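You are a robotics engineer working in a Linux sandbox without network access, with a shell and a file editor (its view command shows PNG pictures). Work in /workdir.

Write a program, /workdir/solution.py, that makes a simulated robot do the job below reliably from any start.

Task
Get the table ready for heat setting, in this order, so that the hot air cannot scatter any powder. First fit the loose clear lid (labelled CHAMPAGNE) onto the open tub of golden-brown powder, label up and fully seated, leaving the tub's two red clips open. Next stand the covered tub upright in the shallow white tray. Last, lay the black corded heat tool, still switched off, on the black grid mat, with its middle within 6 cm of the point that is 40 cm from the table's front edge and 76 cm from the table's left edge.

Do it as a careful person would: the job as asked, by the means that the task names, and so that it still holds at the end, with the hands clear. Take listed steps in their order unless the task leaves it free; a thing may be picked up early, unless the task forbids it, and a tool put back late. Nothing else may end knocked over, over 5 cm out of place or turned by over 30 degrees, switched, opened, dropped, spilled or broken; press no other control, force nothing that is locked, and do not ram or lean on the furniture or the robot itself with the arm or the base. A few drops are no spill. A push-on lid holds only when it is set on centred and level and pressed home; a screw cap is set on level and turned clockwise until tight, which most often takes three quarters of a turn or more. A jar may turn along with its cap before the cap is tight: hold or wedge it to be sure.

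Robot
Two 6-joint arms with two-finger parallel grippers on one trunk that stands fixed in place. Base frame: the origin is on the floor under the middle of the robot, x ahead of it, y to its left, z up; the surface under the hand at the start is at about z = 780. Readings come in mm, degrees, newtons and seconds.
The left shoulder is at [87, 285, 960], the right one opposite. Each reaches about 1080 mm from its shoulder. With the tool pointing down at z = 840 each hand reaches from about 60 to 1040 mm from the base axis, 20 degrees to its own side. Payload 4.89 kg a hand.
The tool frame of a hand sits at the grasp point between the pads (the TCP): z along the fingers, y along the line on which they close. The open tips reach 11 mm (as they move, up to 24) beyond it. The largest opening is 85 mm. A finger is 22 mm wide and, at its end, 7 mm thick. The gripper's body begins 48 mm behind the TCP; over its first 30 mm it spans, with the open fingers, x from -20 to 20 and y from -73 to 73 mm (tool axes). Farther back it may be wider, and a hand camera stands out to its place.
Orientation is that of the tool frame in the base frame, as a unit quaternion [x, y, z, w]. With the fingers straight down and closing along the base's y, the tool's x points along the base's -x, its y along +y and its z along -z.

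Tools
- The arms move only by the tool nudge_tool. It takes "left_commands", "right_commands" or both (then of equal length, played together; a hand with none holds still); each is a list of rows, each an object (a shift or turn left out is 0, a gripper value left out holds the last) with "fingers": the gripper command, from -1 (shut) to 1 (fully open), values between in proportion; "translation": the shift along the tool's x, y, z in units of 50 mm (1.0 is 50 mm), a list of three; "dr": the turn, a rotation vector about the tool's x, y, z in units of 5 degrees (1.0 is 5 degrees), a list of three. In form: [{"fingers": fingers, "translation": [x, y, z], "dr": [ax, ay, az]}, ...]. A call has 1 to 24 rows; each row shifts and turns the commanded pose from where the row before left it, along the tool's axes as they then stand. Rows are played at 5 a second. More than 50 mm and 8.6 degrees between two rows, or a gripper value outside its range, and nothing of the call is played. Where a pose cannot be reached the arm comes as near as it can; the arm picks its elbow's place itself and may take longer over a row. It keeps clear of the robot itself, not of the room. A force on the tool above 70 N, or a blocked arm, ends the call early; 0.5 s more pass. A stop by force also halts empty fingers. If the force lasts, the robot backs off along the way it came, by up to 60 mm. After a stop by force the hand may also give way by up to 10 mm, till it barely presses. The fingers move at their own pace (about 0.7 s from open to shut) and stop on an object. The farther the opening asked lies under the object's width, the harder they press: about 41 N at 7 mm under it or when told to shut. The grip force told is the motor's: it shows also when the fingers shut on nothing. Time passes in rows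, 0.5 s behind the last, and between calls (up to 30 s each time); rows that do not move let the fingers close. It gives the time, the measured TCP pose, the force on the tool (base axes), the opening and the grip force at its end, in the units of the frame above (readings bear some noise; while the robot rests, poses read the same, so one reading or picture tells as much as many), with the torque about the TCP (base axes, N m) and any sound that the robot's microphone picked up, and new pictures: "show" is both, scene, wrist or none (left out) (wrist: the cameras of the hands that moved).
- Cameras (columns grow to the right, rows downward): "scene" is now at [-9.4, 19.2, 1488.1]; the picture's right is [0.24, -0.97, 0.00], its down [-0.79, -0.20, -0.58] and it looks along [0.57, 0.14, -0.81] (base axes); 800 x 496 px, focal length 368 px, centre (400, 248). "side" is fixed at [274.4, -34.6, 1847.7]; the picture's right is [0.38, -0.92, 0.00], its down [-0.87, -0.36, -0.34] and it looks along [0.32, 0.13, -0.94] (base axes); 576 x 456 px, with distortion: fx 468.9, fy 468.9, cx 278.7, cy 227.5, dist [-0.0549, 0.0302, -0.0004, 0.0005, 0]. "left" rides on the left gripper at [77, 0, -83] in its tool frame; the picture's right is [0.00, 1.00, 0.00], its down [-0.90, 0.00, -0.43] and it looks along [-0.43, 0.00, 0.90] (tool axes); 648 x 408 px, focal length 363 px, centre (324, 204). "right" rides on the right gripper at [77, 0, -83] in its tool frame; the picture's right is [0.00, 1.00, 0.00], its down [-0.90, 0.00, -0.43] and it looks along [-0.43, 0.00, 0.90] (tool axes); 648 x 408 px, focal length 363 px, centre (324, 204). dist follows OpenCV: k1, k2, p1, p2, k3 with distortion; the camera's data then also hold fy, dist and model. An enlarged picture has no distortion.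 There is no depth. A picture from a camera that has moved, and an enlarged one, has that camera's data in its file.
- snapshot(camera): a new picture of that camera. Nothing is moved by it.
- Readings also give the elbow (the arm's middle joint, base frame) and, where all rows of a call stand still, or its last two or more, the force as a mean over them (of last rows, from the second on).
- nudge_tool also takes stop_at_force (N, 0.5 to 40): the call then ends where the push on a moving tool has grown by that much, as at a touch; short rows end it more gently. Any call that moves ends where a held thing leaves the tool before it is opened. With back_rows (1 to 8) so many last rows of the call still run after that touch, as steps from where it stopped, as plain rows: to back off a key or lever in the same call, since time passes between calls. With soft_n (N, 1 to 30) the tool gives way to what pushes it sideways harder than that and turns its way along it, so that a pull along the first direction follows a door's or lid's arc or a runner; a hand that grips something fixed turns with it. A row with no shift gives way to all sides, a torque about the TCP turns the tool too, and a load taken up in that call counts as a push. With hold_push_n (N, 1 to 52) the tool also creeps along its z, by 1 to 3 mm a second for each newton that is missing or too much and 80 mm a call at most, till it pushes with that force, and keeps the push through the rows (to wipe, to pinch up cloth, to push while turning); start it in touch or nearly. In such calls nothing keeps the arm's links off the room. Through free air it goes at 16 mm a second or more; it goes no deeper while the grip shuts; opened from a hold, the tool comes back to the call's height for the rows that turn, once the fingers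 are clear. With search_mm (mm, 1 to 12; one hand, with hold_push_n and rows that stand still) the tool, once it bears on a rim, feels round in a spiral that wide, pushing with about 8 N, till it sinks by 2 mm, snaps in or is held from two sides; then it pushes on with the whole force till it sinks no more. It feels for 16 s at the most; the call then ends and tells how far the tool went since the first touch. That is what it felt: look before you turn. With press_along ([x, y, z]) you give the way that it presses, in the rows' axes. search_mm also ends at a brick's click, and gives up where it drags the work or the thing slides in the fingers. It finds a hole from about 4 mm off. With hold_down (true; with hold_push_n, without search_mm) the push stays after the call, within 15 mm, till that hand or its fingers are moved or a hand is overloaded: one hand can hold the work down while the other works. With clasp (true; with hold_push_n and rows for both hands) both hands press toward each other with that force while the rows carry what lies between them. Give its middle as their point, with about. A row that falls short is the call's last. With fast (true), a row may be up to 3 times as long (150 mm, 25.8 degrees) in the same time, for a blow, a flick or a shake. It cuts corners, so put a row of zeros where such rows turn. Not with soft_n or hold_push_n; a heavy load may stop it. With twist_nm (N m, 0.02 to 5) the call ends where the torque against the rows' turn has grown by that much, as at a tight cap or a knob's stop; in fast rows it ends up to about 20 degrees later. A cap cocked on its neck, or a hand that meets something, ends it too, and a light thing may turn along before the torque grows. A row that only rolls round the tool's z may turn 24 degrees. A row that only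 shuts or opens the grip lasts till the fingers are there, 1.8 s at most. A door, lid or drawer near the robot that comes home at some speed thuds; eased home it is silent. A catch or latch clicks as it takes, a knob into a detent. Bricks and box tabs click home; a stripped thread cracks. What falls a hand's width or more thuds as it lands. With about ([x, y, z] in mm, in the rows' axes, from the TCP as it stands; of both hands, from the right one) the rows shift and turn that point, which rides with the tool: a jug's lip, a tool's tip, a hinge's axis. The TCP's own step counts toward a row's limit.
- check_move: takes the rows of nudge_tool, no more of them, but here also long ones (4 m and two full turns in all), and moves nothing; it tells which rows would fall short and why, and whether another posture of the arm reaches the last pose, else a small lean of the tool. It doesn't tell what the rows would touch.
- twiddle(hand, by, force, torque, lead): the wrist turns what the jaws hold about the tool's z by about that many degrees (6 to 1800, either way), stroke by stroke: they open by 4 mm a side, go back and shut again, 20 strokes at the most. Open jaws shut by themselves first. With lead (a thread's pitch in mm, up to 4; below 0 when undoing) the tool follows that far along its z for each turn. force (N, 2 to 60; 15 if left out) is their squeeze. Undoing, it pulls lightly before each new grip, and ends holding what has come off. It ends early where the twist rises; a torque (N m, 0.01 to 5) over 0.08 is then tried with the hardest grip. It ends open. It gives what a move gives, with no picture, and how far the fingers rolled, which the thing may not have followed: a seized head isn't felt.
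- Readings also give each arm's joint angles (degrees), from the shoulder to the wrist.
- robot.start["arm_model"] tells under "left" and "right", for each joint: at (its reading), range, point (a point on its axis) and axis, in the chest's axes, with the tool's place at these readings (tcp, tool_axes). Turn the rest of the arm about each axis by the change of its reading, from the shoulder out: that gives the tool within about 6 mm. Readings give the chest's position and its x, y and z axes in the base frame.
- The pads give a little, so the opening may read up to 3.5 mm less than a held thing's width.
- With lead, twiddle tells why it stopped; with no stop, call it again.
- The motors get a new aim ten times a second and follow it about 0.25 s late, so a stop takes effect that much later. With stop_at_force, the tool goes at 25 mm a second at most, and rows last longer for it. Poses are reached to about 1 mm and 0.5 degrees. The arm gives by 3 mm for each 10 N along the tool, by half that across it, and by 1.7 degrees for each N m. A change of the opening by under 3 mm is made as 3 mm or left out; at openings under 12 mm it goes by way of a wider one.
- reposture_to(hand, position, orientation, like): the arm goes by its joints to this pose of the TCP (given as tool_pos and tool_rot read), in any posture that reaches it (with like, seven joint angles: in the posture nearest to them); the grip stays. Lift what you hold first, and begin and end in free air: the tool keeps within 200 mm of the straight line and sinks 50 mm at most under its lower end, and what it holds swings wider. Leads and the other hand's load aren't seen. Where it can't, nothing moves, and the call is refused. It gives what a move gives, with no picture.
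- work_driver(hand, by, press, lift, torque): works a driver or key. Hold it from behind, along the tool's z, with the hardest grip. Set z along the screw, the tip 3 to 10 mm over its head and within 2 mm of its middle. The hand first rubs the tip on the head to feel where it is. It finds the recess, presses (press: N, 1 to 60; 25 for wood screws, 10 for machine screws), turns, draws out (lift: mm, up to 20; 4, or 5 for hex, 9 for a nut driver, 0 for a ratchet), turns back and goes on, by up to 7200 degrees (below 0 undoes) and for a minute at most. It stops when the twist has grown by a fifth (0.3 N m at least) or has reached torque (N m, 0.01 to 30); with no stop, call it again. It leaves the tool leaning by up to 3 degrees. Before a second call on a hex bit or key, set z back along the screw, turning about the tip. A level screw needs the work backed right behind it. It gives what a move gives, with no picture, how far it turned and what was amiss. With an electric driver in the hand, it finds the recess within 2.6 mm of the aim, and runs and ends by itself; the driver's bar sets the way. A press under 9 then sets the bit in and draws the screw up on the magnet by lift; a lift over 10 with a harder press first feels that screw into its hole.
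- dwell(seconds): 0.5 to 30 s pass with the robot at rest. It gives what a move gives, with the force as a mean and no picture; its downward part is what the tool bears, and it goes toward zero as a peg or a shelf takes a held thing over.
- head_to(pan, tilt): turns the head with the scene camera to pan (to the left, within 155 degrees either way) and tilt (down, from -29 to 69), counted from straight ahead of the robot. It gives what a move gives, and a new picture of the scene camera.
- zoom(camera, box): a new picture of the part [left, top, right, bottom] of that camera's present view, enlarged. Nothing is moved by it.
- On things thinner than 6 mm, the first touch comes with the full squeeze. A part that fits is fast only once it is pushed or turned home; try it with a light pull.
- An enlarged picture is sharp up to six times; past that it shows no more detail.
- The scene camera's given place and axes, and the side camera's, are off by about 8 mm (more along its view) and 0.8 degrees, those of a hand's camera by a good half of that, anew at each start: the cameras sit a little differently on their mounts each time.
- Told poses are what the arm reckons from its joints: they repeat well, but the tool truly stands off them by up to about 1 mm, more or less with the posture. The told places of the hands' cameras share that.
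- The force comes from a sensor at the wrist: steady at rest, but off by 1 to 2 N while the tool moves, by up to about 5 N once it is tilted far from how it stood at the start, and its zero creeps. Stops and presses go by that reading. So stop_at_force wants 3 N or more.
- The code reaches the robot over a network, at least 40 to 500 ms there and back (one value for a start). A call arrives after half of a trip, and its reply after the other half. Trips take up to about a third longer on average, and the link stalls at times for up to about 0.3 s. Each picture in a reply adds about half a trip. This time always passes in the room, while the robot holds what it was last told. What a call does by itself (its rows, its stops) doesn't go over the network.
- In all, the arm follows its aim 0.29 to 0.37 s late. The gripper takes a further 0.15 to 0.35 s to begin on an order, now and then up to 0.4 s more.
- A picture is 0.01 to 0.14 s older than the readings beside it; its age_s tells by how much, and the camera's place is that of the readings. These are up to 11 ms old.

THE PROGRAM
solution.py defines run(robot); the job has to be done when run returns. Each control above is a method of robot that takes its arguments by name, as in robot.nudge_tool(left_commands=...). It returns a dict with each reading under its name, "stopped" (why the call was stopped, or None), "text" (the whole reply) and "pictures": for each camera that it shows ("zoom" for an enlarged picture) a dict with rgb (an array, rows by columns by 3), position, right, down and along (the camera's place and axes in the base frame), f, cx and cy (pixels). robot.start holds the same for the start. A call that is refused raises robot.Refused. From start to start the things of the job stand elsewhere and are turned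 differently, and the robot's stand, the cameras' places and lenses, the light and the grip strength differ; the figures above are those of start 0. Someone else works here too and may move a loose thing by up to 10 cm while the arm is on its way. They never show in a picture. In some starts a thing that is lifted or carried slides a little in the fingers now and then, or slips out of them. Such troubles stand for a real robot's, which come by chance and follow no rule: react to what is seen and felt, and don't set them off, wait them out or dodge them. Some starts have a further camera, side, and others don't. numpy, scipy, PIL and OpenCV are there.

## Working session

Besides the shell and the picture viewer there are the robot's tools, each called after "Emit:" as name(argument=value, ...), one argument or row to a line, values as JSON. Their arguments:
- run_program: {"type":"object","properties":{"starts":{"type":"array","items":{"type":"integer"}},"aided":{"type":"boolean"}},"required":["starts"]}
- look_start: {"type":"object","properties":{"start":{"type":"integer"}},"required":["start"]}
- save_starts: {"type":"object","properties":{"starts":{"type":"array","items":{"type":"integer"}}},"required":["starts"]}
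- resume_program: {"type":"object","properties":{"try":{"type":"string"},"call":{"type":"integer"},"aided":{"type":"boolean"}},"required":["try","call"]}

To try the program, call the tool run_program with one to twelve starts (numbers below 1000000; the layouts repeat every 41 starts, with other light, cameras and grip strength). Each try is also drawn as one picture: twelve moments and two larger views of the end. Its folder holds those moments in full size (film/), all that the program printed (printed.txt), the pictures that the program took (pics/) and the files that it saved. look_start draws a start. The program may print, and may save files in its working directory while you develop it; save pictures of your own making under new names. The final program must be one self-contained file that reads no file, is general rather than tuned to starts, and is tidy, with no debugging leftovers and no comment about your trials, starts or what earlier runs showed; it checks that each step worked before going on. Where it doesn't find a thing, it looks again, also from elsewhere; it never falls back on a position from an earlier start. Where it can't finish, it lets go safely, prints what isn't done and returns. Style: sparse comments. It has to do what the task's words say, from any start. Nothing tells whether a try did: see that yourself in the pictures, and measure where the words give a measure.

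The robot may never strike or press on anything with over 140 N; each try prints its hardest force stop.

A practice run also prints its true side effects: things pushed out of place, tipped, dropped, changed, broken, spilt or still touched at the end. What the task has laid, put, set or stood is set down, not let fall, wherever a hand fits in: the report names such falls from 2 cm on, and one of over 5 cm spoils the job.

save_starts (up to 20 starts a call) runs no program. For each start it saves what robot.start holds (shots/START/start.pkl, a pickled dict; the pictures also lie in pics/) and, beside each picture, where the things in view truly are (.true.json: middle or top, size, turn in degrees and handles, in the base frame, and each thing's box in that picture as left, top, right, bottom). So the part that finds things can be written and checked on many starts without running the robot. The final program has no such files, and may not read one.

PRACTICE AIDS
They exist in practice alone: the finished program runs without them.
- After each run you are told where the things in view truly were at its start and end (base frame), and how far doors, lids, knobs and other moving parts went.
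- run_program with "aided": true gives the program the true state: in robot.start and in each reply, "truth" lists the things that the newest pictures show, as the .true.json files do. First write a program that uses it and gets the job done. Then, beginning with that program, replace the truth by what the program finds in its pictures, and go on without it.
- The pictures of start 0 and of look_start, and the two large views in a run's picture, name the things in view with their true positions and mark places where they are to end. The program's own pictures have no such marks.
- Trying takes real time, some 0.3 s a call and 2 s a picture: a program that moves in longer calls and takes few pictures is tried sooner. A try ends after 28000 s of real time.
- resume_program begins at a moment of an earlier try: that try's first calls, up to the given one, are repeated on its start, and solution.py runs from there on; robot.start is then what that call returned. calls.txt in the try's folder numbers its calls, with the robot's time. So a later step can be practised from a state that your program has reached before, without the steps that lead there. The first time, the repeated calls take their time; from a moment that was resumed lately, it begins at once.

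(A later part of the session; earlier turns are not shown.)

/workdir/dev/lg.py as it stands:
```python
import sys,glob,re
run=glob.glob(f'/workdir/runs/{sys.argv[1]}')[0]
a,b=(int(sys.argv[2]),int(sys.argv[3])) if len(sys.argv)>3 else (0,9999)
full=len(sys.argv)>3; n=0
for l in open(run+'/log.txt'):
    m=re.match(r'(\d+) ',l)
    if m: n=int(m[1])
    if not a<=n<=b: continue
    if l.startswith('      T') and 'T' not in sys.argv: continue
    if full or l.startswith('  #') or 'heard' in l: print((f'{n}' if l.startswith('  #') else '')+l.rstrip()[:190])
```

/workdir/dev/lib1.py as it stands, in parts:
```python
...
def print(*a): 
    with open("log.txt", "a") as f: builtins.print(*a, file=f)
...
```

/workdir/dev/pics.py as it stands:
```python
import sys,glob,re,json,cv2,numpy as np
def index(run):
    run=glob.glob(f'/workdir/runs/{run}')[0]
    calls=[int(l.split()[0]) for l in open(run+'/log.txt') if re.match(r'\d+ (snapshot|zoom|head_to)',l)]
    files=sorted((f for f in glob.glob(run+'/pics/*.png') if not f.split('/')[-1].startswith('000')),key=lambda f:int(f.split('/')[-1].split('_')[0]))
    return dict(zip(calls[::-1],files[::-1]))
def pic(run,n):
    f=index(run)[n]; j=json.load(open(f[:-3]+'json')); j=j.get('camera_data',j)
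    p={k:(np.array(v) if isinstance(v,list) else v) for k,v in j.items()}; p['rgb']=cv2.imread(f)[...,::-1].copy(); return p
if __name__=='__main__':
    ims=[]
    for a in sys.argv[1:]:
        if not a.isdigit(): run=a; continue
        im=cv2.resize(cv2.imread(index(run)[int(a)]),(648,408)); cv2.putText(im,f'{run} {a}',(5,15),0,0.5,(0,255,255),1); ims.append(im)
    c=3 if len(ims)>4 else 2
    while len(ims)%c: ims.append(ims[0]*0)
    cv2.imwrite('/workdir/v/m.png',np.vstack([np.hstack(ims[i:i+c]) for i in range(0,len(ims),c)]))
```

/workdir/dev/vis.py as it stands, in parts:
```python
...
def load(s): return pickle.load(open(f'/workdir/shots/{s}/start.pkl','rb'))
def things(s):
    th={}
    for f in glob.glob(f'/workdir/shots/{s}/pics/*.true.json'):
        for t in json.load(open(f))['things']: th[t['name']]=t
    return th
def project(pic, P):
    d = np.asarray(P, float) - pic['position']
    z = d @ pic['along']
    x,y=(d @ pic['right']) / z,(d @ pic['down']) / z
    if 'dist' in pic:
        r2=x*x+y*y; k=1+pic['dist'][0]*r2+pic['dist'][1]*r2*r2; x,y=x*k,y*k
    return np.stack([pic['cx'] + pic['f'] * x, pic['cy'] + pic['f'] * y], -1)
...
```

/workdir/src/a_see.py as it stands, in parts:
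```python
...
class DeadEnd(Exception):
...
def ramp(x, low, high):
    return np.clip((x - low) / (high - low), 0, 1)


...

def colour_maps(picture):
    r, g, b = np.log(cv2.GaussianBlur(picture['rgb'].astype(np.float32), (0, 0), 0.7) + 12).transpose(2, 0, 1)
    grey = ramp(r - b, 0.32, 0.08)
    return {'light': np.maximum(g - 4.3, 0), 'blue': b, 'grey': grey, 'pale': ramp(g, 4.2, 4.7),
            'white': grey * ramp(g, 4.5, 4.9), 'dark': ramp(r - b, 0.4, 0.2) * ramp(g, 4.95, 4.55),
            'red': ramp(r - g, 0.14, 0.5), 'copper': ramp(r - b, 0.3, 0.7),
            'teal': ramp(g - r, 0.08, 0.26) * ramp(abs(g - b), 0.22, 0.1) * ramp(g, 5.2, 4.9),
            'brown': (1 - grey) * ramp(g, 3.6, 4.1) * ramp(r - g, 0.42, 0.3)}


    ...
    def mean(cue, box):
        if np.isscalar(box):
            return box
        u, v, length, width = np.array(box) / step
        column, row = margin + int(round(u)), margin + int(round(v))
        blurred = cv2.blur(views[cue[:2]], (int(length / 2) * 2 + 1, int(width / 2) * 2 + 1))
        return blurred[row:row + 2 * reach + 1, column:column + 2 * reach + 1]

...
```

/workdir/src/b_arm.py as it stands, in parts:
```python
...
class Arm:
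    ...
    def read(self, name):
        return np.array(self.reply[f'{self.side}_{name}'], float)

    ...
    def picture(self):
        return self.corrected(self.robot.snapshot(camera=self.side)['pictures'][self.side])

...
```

View /workdir/v/m.png

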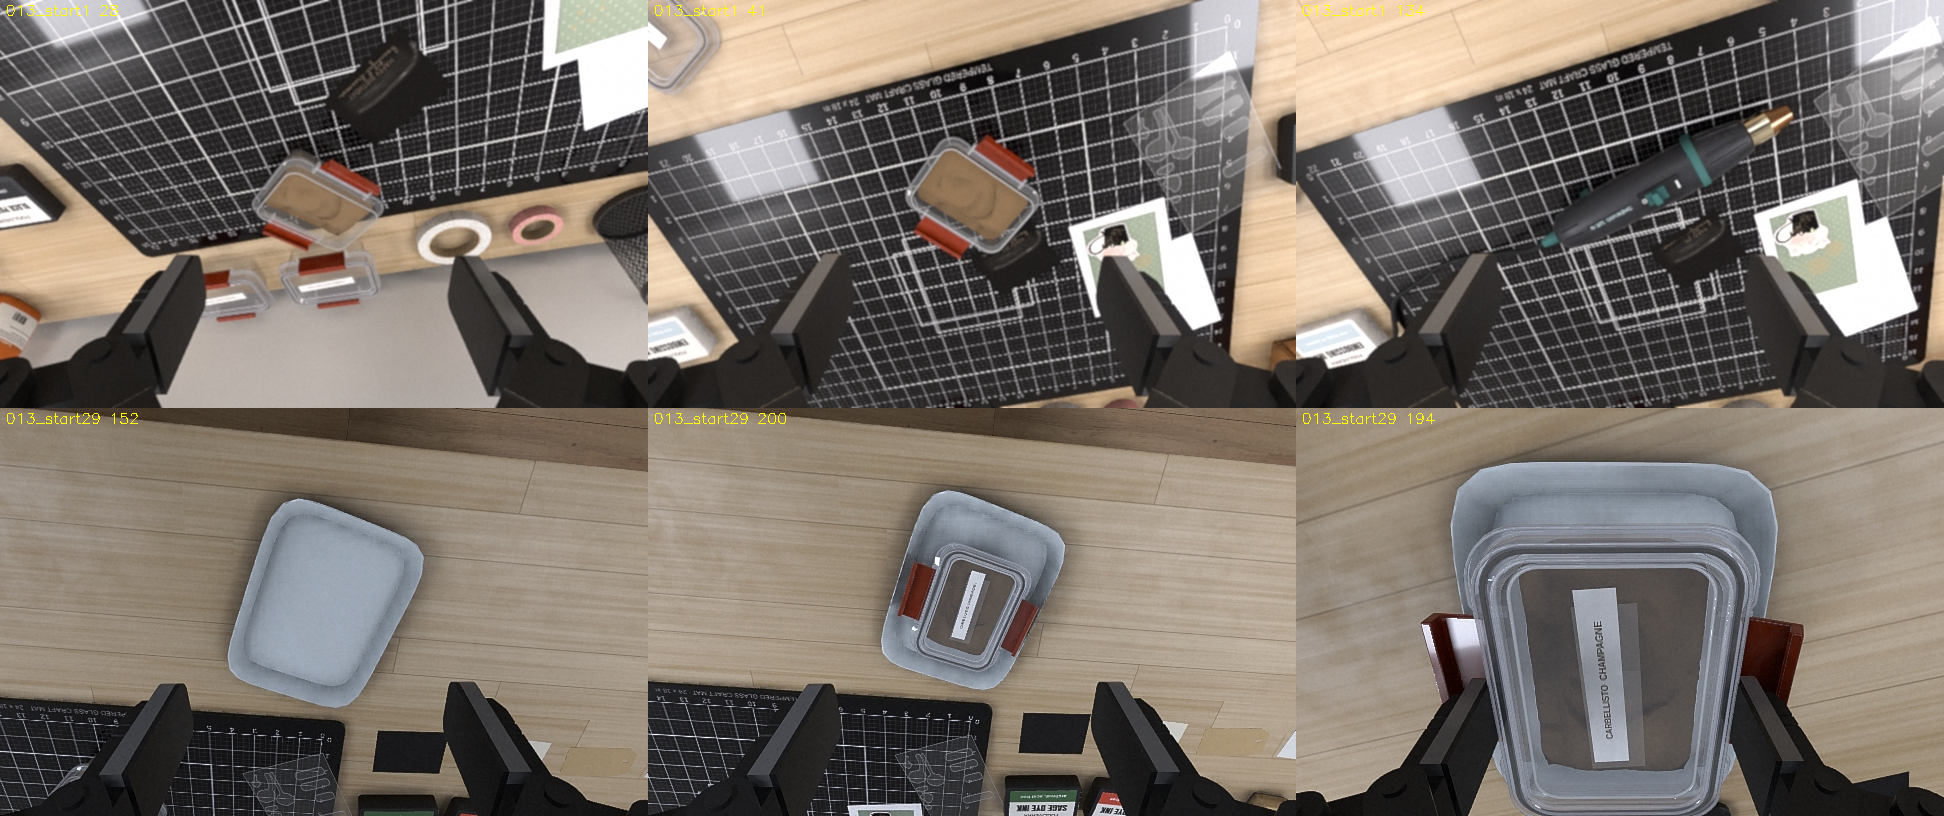

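```bash
cd /workdir && cat > dev/t10.py <<'E'
import sys,glob; sys.path[:0]=['dev','src']
from vis import load
from pics import pic as rpic, index
import numpy as np, cv2
def wood(p):
    r,g,b=np.log(cv2.resize(p['rgb'],None,fx=.25,fy=.25,interpolation=cv2.INTER_AREA).reshape(-1,3)+12.).T
    w=(r-b>0.13)&(r-g<0.35)&(g>b)&(r>g)&(g>4.6)
    w&=g>np.median(g[w])-0.1
    return np.median((r-g)[w]),np.median((g-b)[w]),np.median(g[w]),w.mean()
A={c:[] for c in ('left','right','scene')}
for s in range(41):
    d=load(s)
    for c in A: A[c].append(wood(d['pictures'][c]))
for c in A:
    a=np.array(A[c]); print(c,'r-g',np.percentile(a[:,0],[0,10,50,90,100]).round(2),'g-b',np.percentile(a[:,1],[0,10,50,90,100]).round(2),'g',np.percentile(a[:,2],[0,50,100]).round(2),'frac',a[:,3].min().round(2))
import json
for run in ('013_start29','013_start1','013_start7','013_start24','012_start0','013_start12','013_start22'):
    s=int(run.split('start')[1]); print(run,'start-pic',np.round(A['left'][s],2),end=' | ')
    ix=index(run)
    for n in [n for n in sorted(ix) if ix[n].endswith('left.png')][:14:3]: print(np.round(wood(rpic(run,n))[:3],2),end=' ')
    print()
E
python3 dev/t10.py; for r in 013_start7 013_start22 013_start29 012_start1; do grep -A14 "# pinch" runs/$r/log.txt | grep -E "^[0-9]+ [LR]|pinch" | cut -c1-80 | tail -7; done; python3 dev/lg.py 013_start29 141 146; python3 dev/lg.py 013_start29 184 190
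```

```text
left r-g [0.01 0.09 0.13 0.19 0.21] g-b [0.11 0.16 0.2  0.25 0.27] g [4.88 5.16 5.44] frac 0.1
right r-g [0.08 0.09 0.13 0.16 0.18] g-b [0.12 0.16 0.21 0.24 0.26] g [4.95 5.11 5.47] frac 0.39
scene r-g [0.07 0.09 0.12 0.15 0.17] g-b [0.08 0.14 0.21 0.23 0.24] g [4.83 5.08 5.34] frac 0.14
013_start29 start-pic [0.08 0.11 5.13 0.37] | [0.1  0.14 5.06] [0.09 0.12 5.09] [0.08 0.12 5.16] [0.08 0.12 5.14] [0.09 0.12 5.12] 
013_start1 start-pic [0.13 0.16 5.37 0.36] | [0.14 0.19 5.2 ] [0.13 0.17 5.32] [0.13 0.17 5.27] [0.13 0.16 5.37] [0.13 0.16 5.27] 
013_start7 start-pic [0.09 0.18 5.24 0.32] | [0.1  0.19 5.27] [0.09 0.18 5.27] [0.09 0.18 5.19] [0.1  0.2  5.09] [0.16 0.27 4.65] 
013_start24 start-pic [0.13 0.2  5.16 0.23] | [0.14 0.21 5.14] [0.13 0.2  5.08] [0.13 0.2  5.06] [0.13 0.2  5.08] [0.13 0.2  5.07] 
012_start0 start-pic [0.19 0.22 5.04 0.28] | [0.19 0.22 5.12] [0.19 0.22 5.09] [0.19 0.22 5.08] [0.19 0.21 5.15] [0.18 0.15 4.75] 
013_start12 start-pic [0.16 0.25 5.19 0.4 ] | [0.16 0.24 5.37] [0.16 0.25 5.19] [0.16 0.26 5.22] [0.16 0.26 5.27] [0.15 0.24 5.16] 
013_start22 start-pic [0.11 0.14 5.26 0.36] | [0.12 0.17 5.23] [0.11 0.15 5.21] [0.11 0.14 5.33] [0.18 0.24 4.69] [0.11 0.15 5.24] 
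36 L t78.9 [888.6, 197.7, 843.5] F[0.0, -0.2, 0.4] o30.4 g0.0 4.0 
37 L t80.7 [889.0, 197.5, 844.3] F[0.4, -0.3, 2.3] o3.2 g38.8  
38 L t82.3 [888.7, 197.4, 855.7] F[0.2, 0.0, -1.3] o2.4 g38.1  
39 L t86.6 [637.9, 199.9, 857.7] F[0.4, -0.2, -0.7] o2.4 g38.6  
40 L t89.1 [638.2, 199.6, 845.2] F[-1.0, -0.2, 3.6] o3.2 g39.5 10 
41 L t91.6 [638.2, 199.5, 845.7] F[0.3, -0.6, 0.6] o26.8 g0.1  
42 L t92.9 [638.2, 199.8, 877.5] F[0.3, -0.5, -0.2] o26.8 g0.1  
32 R t79.7 [450.4, -599.5, 1099.9] F[-0.8, 0.0, 0.0] o29.5 g0.1  
33 R t83.8 [879.1, -108.3, 882.6] F[-0.7, -0.6, 0.1] o29.5 g0.1  
35 R t88.2 [879.3, -108.4, 843.1] F[-0.2, 0.6, -0.3] o29.5 g0.0 4.0 
36 R t90.0 [879.4, -108.6, 843.7] F[0.4, 0.1, 1.1] o3.2 g27.2  
37 R t91.8 [879.5, -108.3, 855.6] F[0.5, 0.1, -2.1] o2.5 g26.8  
38 R t95.6 [729.3, 19.9, 857.5] F[-0.3, -0.1, -0.4] o2.5 g27.4  
39 R t98.2 [729.4, 19.8, 844.2] F[-1.0, 0.4, 2.9] o3.2 g27.2 10 
33 L t69.9 [1020.0, 229.1, 845.8] F[0.4, -0.2, 0.5] o30.4 g0.2 4.0 
34 L t71.4 [1020.1, 229.0, 846.2] F[0.7, -0.5, 1.0] o3.2 g21.6  
35 L t72.9 [1020.1, 229.3, 858.9] F[0.9, -0.5, -1.3] o2.4 g21.3  
36 L t77.3 [750.6, 213.0, 858.8] F[1.0, -0.3, 0.0] o2.8 g21.1  
37 L t79.6 [750.5, 212.6, 850.6] F[1.2, -0.4, 0.4] o2.8 g20.6 10 ['stopped in ro
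38 L t81.1 [750.5, 212.6, 850.6] F[0.9, 0.0, 0.2] o26.8 g0.0  
39 L t82.2 [750.9, 212.7, 879.6] F[0.5, -0.2, -0.1] o26.8 g0.0  
33 L t83.5 [1020.8, 115.1, 846.2] F[1.1, -0.5, -0.7] o29.6 g0.1 4.0 
34 L t85.3 [1021.0, 114.8, 846.4] F[1.1, -1.2, 1.4] o3.2 g37.8  
35 L t87.1 [1021.1, 115.5, 859.0] F[0.8, -0.2, -3.0] o2.4 g37.6  
36 L t92.1 [745.8, 211.5, 859.4] F[0.9, -0.2, -2.3] o2.4 g37.6  
37 L t94.8 [746.0, 210.6, 846.2] F[0.5, -1.4, 2.7] o3.2 g38.0 10 
38 L t97.2 [745.9, 210.7, 846.6] F[1.3, -0.9, -1.4] o26.8 g0.1  
39 L t98.6 [745.7, 210.9, 878.2] F[0.9, -0.2, -1.5] o26.8 g0.1  
141 L t236.2 [785.3, 247.3, 849.6] F[0.1, 0.0, 0.2] o85.2 g0.1
142 L t238.0 [786.2, 247.1, 834.5] F[-0.3, 0.3, 0.7] o85.2 g0.0 4.0
143 L t239.4 [786.3, 247.0, 834.9] F[0.1, 0.2, 1.0] o78.4 g23.5
144 snapshot {'camera': 'left'}
145 L t241.6 [786.0, 247.3, 859.7] F[-0.1, 0.4, 0.0] o68.4 g0.1  ['stopped in row 5 (left hand): the held thing left the tool; the commanded pose is now the measured one']
145  # SETBACK stand_tub the covered tub slipped out of the hand
146 L t242.9 [785.9, 247.3, 859.6] F[0.3, 0.5, -0.2] o85.2 g0.0
184 L t299.1 [776.6, 249.4, 851.4] F[-0.3, 0.3, 0.6] o85.2 g0.1
185 L t300.0 [776.7, 250.4, 849.0] F[0.0, 0.3, 0.1] o85.2 g0.0
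186 L t300.9 [775.6, 249.6, 850.3] F[0.3, 0.2, -0.5] o85.2 g0.0
187 L t302.9 [775.7, 250.3, 835.9] F[0.4, 0.2, 0.3] o85.2 g0.1 4.0
188 L t304.2 [775.7, 250.4, 836.3] F[-0.3, 0.8, 1.6] o78.0 g23.1
189 snapshot {'camera': 'left'}
190 L t305.9 [776.2, 250.3, 859.3] F[0.2, 0.4, -1.3] o78.0 g23.5
```

```bash
cd /workdir && python3 - <<'E'
p='src/a_see.py'; s=open(p).read()
old=s[s.index("def colour_maps(picture):"):s.index("    grey = ramp(r - b")]
new='''def log_colours(picture):
    return np.log(cv2.GaussianBlur(picture['rgb'].astype(np.float32), (0, 0), 0.7) + 12).transpose(2, 0, 1)


def colour_cast(picture):
    """How much too red and too blue a camera shows the table's wood."""
    r, g, b = log_colours(picture)
    wood = (r - g > 0.04) & (r - g < 0.35) & (g - b > 0.06) & (g > 4.7)
    if wood.mean() < 0.03:
        return 0.0, 0.0
    return float(np.median((r - g)[wood]) - 0.14), float(np.median((b - g)[wood]) + 0.22)


def colour_maps(picture):
    r, g, b = log_colours(picture)
    unclipped = ramp(g, 5.58, 5.48)
    r, b = r - picture['cast'][0] * unclipped, b - picture['cast'][1] * unclipped
'''
s=s.replace(old,new); open(p,'w').write(s)
E
cat > dev/t10.py <<'E'
import sys,glob; sys.path[:0]=['dev','src']
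from vis import load,things,project
from a_see import *
for c in ('left','right','scene'):
    o=[]
    for s in range(41):
        d=load(s); p=d['pictures'][c]; g=np.array(things(s)['glass mat']['top'] if 'top' in things(s)['glass mat'] else things(s)['glass mat']['centre'])
        P=np.array([g+(u,v,-6) for u in range(-380,380,10) for v in range(-900,700,10) if u<-130 or v<-375 or v>255 or u>345])
        uv=project(p,P); z=(P-p['position'])@p['along']; h,w=p['rgb'].shape[:2]
        ok=(z>0)&(uv[:,0]>0)&(uv[:,0]<w-1)&(uv[:,1]>0)&(uv[:,1]<h-1)
        r,gg,b=log_colours(p)[:,uv[ok,1].astype(int),uv[ok,0].astype(int)]
        k=(gg>4.7)&(r-b>0.1)
        t=np.array([np.median((r-gg)[k])-0.14,np.median((b-gg)[k])+0.22])
        o.append((*colour_cast(p),*(colour_cast(p)-t)))
    o=np.array(o); print(c,'range',o[:,:2].min(0).round(2),o[:,:2].max(0).round(2),'err',o[:,2:].min(0).round(3),o[:,2:].max(0).round(3))
E
python3 dev/t10.py; cat dev/t2.py | head -40
```

```text
left range [-0.07 -0.04] [0.07 0.11] err [-0.005 -0.081] [0.137 0.019]
right range [-0.06 -0.04] [0.04 0.1 ] err [-0.002 -0.003] [0.014 0.004]
scene range [-0.07 -0.03] [0.03 0.14] err [-0.089 -0.038] [0.093 0.154]
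import sys,time; sys.path[:0]=['dev','src']
from vis import load,things,rp
from a_see import *
N={'tub':('champagne powder tub',TUB,90),'lid':('champagne tub lid',LID,90),'tray':('powder catch tray',TRAY,0),'tool':('heat tool',HEAT_TOOL,0)}
def test(tag,pic,t,key,centre,radius):
    name,M,dy=N[key]; t0=time.time(); s=detect(M,pic,centre,radius); t1=time.time()-t0
    s2=detect(M,pic,centre,radius,shun=[s.at])
    print(tag,key,'err %.0f %.0f yaw %.0f score %.2f'%(*(s.at[:2]-t['centre'][:2]),wrap(s.yaw-t["yaw"]-dy,len(M.yaws)*7.5),s.score),'| second %.2f'%s2.score,np.round(s2.at[:2]-t['centre'][:2]),np.round(s2.at[:2]),'%.1fs'%t1)
if __name__=='__main__':
  for s in (2,5,27,34):
    th=things(s)
    for key,views in (('tub',['scene','tubA','tubD','tubC','over140','over100']),('lid',['scene','lidA','lidB','lidD','front']),('tray',['scene','tray']),('tool',['scene','toolA'])):
        if len(sys.argv)>1 and key not in sys.argv[1:]: continue
        t=th[N[key][0]]
        for n in views:
            pic,d=rp(f'010_start{s}',n)
            test(f'{s} {n}',pic,t,key,*(((750,100),750) if n=='scene' else (np.add(t['centre'][:2],7),250)))
```

```bash
cd /workdir && cat > dev/t10.py <<'E'
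import sys,glob; sys.path[:0]=['dev','src']
from vis import load,things,project
from a_see import *
ims=[]
for c in ('left','scene'):
    for s in range(41):
        d=load(s); p=d['pictures'][c]; g=np.array(things(s)['glass mat']['top'] if 'top' in things(s)['glass mat'] else things(s)['glass mat']['centre'])
        P=np.array([g+(u,v,-6) for u in range(-380,380,10) for v in range(-900,700,10) if u<-130 or v<-375 or v>255 or u>345])
        uv=project(p,P); z=(P-p['position'])@p['along']; h,w=p['rgb'].shape[:2]
        ok=(z>0)&(uv[:,0]>0)&(uv[:,0]<w-1)&(uv[:,1]>0)&(uv[:,1]<h-1)
        r,gg,b=log_colours(p)[:,uv[ok,1].astype(int),uv[ok,0].astype(int)]
        k=(gg>4.7)&(r-b>0.1)
        t=np.array([np.median((r-gg)[k])-0.14,np.median((b-gg)[k])+0.22])
        if abs(colour_cast(p)-t).max()>0.03:
            print(c,s,np.round(colour_cast(p),2),t.round(2))
            ims.append(cv2.putText(cv2.resize(p['rgb'][...,::-1],(400,250)),f'{c} {s}',(5,15),0,.5,(0,255,255)))
while len(ims)%4: ims.append(ims[0]*0)
cv2.imwrite('v/m.png',np.vstack([np.hstack(ims[i:i+4]) for i in range(0,len(ims),4)]))
E
python3 dev/t10.py
```

```text
left 8 [0. 0.] [-0.14  0.08]
scene 8 [-0.01  0.08] [ 0.04 -0.01]
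scene 10 [-0.07  0.12] [ 0.01 -0.01]
scene 12 [ 0.03 -0.01] [ 0.04 -0.04]
scene 13 [-0.06  0.09] [ 0.   -0.03]
scene 15 [-0.01  0.03] [0. 0.]
scene 29 [0.02 0.04] [-0.08  0.07]
scene 30 [-0.05  0.09] [ 0.02 -0.05]
scene 38 [-0.07  0.14] [ 0.02 -0.02]
```

View /workdir/v/m.png

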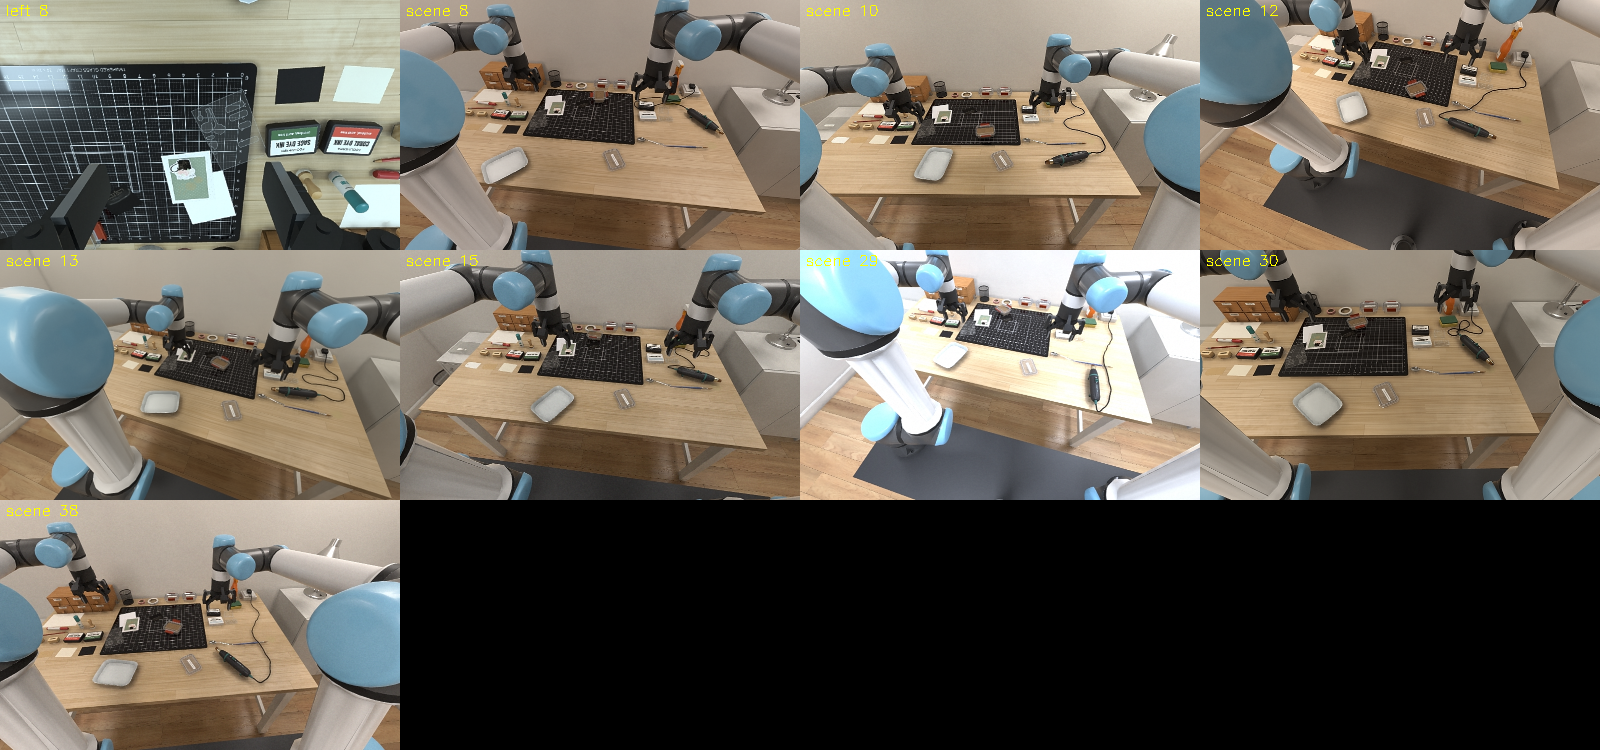

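Emit:
save_starts(
  starts=[1000,1001,1002,1003,1004,1005,1006,1007,1008,1009,1010,1011,1012,1013,1014,1015,1016,1017,1018,1019],
)

```text
shots/1000: start.pkl, pics/000_scene.true.json, pics/000_right.true.json, pics/000_left.true.json, pics/000_side.true.json
shots/1001: start.pkl, pics/000_scene.true.json, pics/000_right.true.json, pics/000_left.true.json, pics/000_side.true.json
shots/1002: start.pkl, pics/000_scene.true.json, pics/000_right.true.json, pics/000_left.true.json, pics/000_side.true.json
shots/1003: start.pkl, pics/000_scene.true.json, pics/000_right.true.json, pics/000_left.true.json, pics/000_side.true.json
shots/1004: start.pkl, pics/000_scene.true.json, pics/000_right.true.json, pics/000_left.true.json, pics/000_side.true.json
shots/1005: start.pkl, pics/000_scene.true.json, pics/000_right.true.json, pics/000_left.true.json, pics/000_side.true.json
shots/1006: start.pkl, pics/000_scene.true.json, pics/000_right.true.json, pics/000_left.true.json, pics/000_side.true.json
shots/1007: start.pkl, pics/000_scene.true.json, pics/000_right.true.json, pics/000_left.true.json, pics/000_side.true.json
shots/1008: start.pkl, pics/000_scene.true.json, pics/000_right.true.json, pics/000_left.true.json, pics/000_side.true.json
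shots/1009: start.pkl, pics/000_scene.true.json, pics/000_right.true.json, pics/000_left.true.json, pics/000_side.true.json
shots/1010: start.pkl, pics/000_scene.true.json, pics/000_right.true.json, pics/000_left.true.json, pics/000_side.true.json
shots/1011: start.pkl, pics/000_scene.true.json, pics/000_right.true.json, pics/000_left.true.json, pics/000_side.true.json
shots/1012: start.pkl, pics/000_scene.true.json, pics/000_right.true.json, pics/000_left.true.json, pics/000_side.true.json
shots/1013: start.pkl, pics/000_scene.true.json, pics/000_right.true.json, pics/000_left.true.json, pics/000_side.true.json
shots/1014: start.pkl, pics/000_scene.true.json, pics/000_right.true.json, pics/000_left.true.json, pics/000_side.true.json
shots/1015: start.pkl, pics/000_scene.true.json, pics/000_right.true.json, pics/000_left.true.json, pics/000_side.true.json
shots/1016: start.pkl, pics/000_scene.true.json, pics/000_right.true.json, pics/000_left.true.json, pics/000_side.true.json
shots/1017: start.pkl, pics/000_scene.true.json, pics/000_right.true.json, pics/000_left.true.json, pics/000_side.true.json
shots/1018: start.pkl, pics/000_scene.true.json, pics/000_right.true.json, pics/000_left.true.json, pics/000_side.true.json
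shots/1019: start.pkl, pics/000_scene.true.json, pics/000_right.true.json, pics/000_left.true.json, pics/000_side.true.json
```

Emit:
save_starts(
  starts=[1020,1021,1022,1023,1024,1025,1026,1027,1028,1029,1030,1031,1032,1033,1034,1035,1036,1037,1038,1039],
)

```text
shots/1020: start.pkl, pics/000_scene.true.json, pics/000_right.true.json, pics/000_left.true.json, pics/000_side.true.json
shots/1021: start.pkl, pics/000_scene.true.json, pics/000_right.true.json, pics/000_left.true.json, pics/000_side.true.json
shots/1022: start.pkl, pics/000_scene.true.json, pics/000_right.true.json, pics/000_left.true.json, pics/000_side.true.json
shots/1023: start.pkl, pics/000_scene.true.json, pics/000_right.true.json, pics/000_left.true.json, pics/000_side.true.json
shots/1024: start.pkl, pics/000_scene.true.json, pics/000_right.true.json, pics/000_left.true.json, pics/000_side.true.json
shots/1025: start.pkl, pics/000_scene.true.json, pics/000_right.true.json, pics/000_left.true.json, pics/000_side.true.json
shots/1026: start.pkl, pics/000_scene.true.json, pics/000_right.true.json, pics/000_left.true.json, pics/000_side.true.json
shots/1027: start.pkl, pics/000_scene.true.json, pics/000_right.true.json, pics/000_left.true.json, pics/000_side.true.json
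shots/1028: start.pkl, pics/000_scene.true.json, pics/000_right.true.json, pics/000_left.true.json, pics/000_side.true.json
shots/1029: start.pkl, pics/000_scene.true.json, pics/000_right.true.json, pics/000_left.true.json, pics/000_side.true.json
shots/1030: start.pkl, pics/000_scene.true.json, pics/000_right.true.json, pics/000_left.true.json, pics/000_side.true.json
shots/1031: start.pkl, pics/000_scene.true.json, pics/000_right.true.json, pics/000_left.true.json, pics/000_side.true.json
shots/1032: start.pkl, pics/000_scene.true.json, pics/000_right.true.json, pics/000_left.true.json, pics/000_side.true.json
shots/1033: start.pkl, pics/000_scene.true.json, pics/000_right.true.json, pics/000_left.true.json, pics/000_side.true.json
shots/1034: start.pkl, pics/000_scene.true.json, pics/000_right.true.json, pics/000_left.true.json, pics/000_side.true.json
shots/1035: start.pkl, pics/000_scene.true.json, pics/000_right.true.json, pics/000_left.true.json, pics/000_side.true.json
shots/1036: start.pkl, pics/000_scene.true.json, pics/000_right.true.json, pics/000_left.true.json, pics/000_side.true.json
shots/1037: start.pkl, pics/000_scene.true.json, pics/000_right.true.json, pics/000_left.true.json, pics/000_side.true.json
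shots/1038: start.pkl, pics/000_scene.true.json, pics/000_right.true.json, pics/000_left.true.json, pics/000_side.true.json
shots/1039: start.pkl, pics/000_scene.true.json, pics/000_right.true.json, pics/000_left.true.json, pics/000_side.true.json
```

```bash
cd /workdir && cat > dev/t11.py <<'E'
import sys,glob,os; sys.path[:0]=['dev','src']
from vis import load,things,project
from a_see import *
S=sorted(int(x) for x in os.listdir('shots') if x.isdigit())
R=[]
for s in S:
    d=load(s); t=things(s)['glass mat']; g=np.array(t.get('top') or t['centre'])
    for c in ('left','right','scene'):
        p=d['pictures'][c]
        P=np.array([g+(u,v,-6) for u in range(-380,380,10) for v in range(-900,700,10) if u<-130 or v<-375 or v>255])
        uv=project(p,P); z=(P-p['position'])@p['along']; h,w=p['rgb'].shape[:2]
        ok=(z>0)&(uv[:,0]>0)&(uv[:,0]<w-1)&(uv[:,1]>0)&(uv[:,1]<h-1)
        r,gg,b=log_colours(p)[:,uv[ok,1].astype(int),uv[ok,0].astype(int)]
        k=(gg>np.percentile(gg,75)-0.3)&(r-b>0.05)
        G=cv2.cvtColor(p['rgb'],cv2.COLOR_RGB2GRAY).astype(np.float32)
        sharp=np.percentile(abs(cv2.Laplacian(cv2.GaussianBlur(G,(0,0),.7),-1)),99)/np.percentile(G,90)
        noise=np.median(abs(G-cv2.medianBlur(G,3))+0.0); noise=np.mean(np.minimum(abs(G-cv2.medianBlur(G,3)),6))
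        R.append((s,c,np.median((r-gg)[k]),np.median((gg-b)[k]),np.median(gg[k]),sharp,noise))
ims=[]
for c in ('left','right','scene'):
    A=[r for r in R if r[1]==c]
    for j,n in enumerate(['r-g','g-b','g','sharp','noise']):
        A.sort(key=lambda r:r[2+j]); print(c,n,[(r[0],round(float(r[2+j]),2)) for r in A[:4]],round(float(A[len(A)//2][2+j]),2),[(r[0],round(float(r[2+j]),2)) for r in A[-4:]])
        if c=='left':
            for r in (A[0],A[-1]): ims.append(cv2.putText(cv2.resize(load(r[0])['pictures'][c]['rgb'][...,::-1],(400,250)),f'{c} {r[0]} {n}',(5,15),0,.5,(0,0,255)))
while len(ims)%4: ims.append(ims[0]*0)
cv2.imwrite('v/m.png',np.vstack([np.hstack(ims[i:i+4]) for i in range(0,len(ims),4)]))
E
python3 dev/t11.py
```

```text
left r-g [(8, -0.0), (1020, 0.03), (1022, 0.05), (1013, 0.07)] 0.13 [(30, 0.2), (1024, 0.2), (10, 0.21), (40, 0.21)]
left g-b [(1020, 0.11), (14, 0.12), (29, 0.12), (8, 0.13)] 0.21 [(1012, 0.26), (1037, 0.27), (1019, 0.27), (40, 0.28)]
left g [(28, 4.87), (20, 4.89), (1007, 4.91), (30, 4.92)] 5.14 [(1020, 5.36), (1, 5.37), (1030, 5.37), (21, 5.44)]
left sharp [(1022, 0.15), (35, 0.15), (12, 0.17), (1, 0.17)] 0.36 [(26, 0.6), (25, 0.64), (36, 0.64), (0, 0.69)]
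left noise [(35, 0.74), (18, 0.84), (1011, 0.85), (4, 0.88)] 1.51 [(0, 2.19), (1032, 2.2), (23, 2.32), (34, 2.44)]
right r-g [(1003, 0.06), (1030, 0.07), (1000, 0.08), (16, 0.08)] 0.13 [(37, 0.17), (30, 0.17), (2, 0.18), (39, 0.18)]
right g-b [(1026, 0.11), (29, 0.12), (22, 0.14), (1028, 0.14)] 0.21 [(1001, 0.26), (39, 0.26), (30, 0.26), (1019, 0.28)]
right g [(4, 4.94), (5, 4.96), (11, 4.96), (1003, 4.96)] 5.13 [(10, 5.29), (1028, 5.35), (18, 5.45), (8, 5.47)]
right sharp [(26, 0.12), (2, 0.14), (9, 0.15), (33, 0.15)] 0.32 [(1014, 0.49), (1020, 0.5), (1015, 0.59), (1036, 0.61)]
right noise [(33, 0.69), (23, 0.71), (2, 0.71), (26, 0.74)] 1.52 [(1014, 1.99), (1026, 2.05), (1010, 2.05), (1015, 2.08)]
scene r-g [(29, 0.01), (1009, 0.06), (1008, 0.06), (23, 0.06)] 0.13 [(26, 0.18), (12, 0.18), (1033, 0.19), (1031, 0.2)]
scene g-b [(29, 0.12), (22, 0.14), (1, 0.14), (1026, 0.15)] 0.21 [(12, 0.26), (30, 0.27), (1003, 0.27), (1019, 0.31)]
scene g [(33, 4.8), (5, 4.91), (1007, 4.95), (1014, 4.96)] 5.11 [(1, 5.34), (1020, 5.35), (1030, 5.38), (29, 5.57)]
scene sharp [(1025, 0.2), (1006, 0.2), (1023, 0.2), (9, 0.21)] 0.26 [(6, 0.37), (36, 0.37), (7, 0.37), (24, 0.38)]
scene noise [(13, 0.79), (9, 0.81), (1034, 0.87), (1023, 0.89)] 1.45 [(1021, 1.94), (7, 2.01), (6, 2.03), (1, 2.11)]
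```

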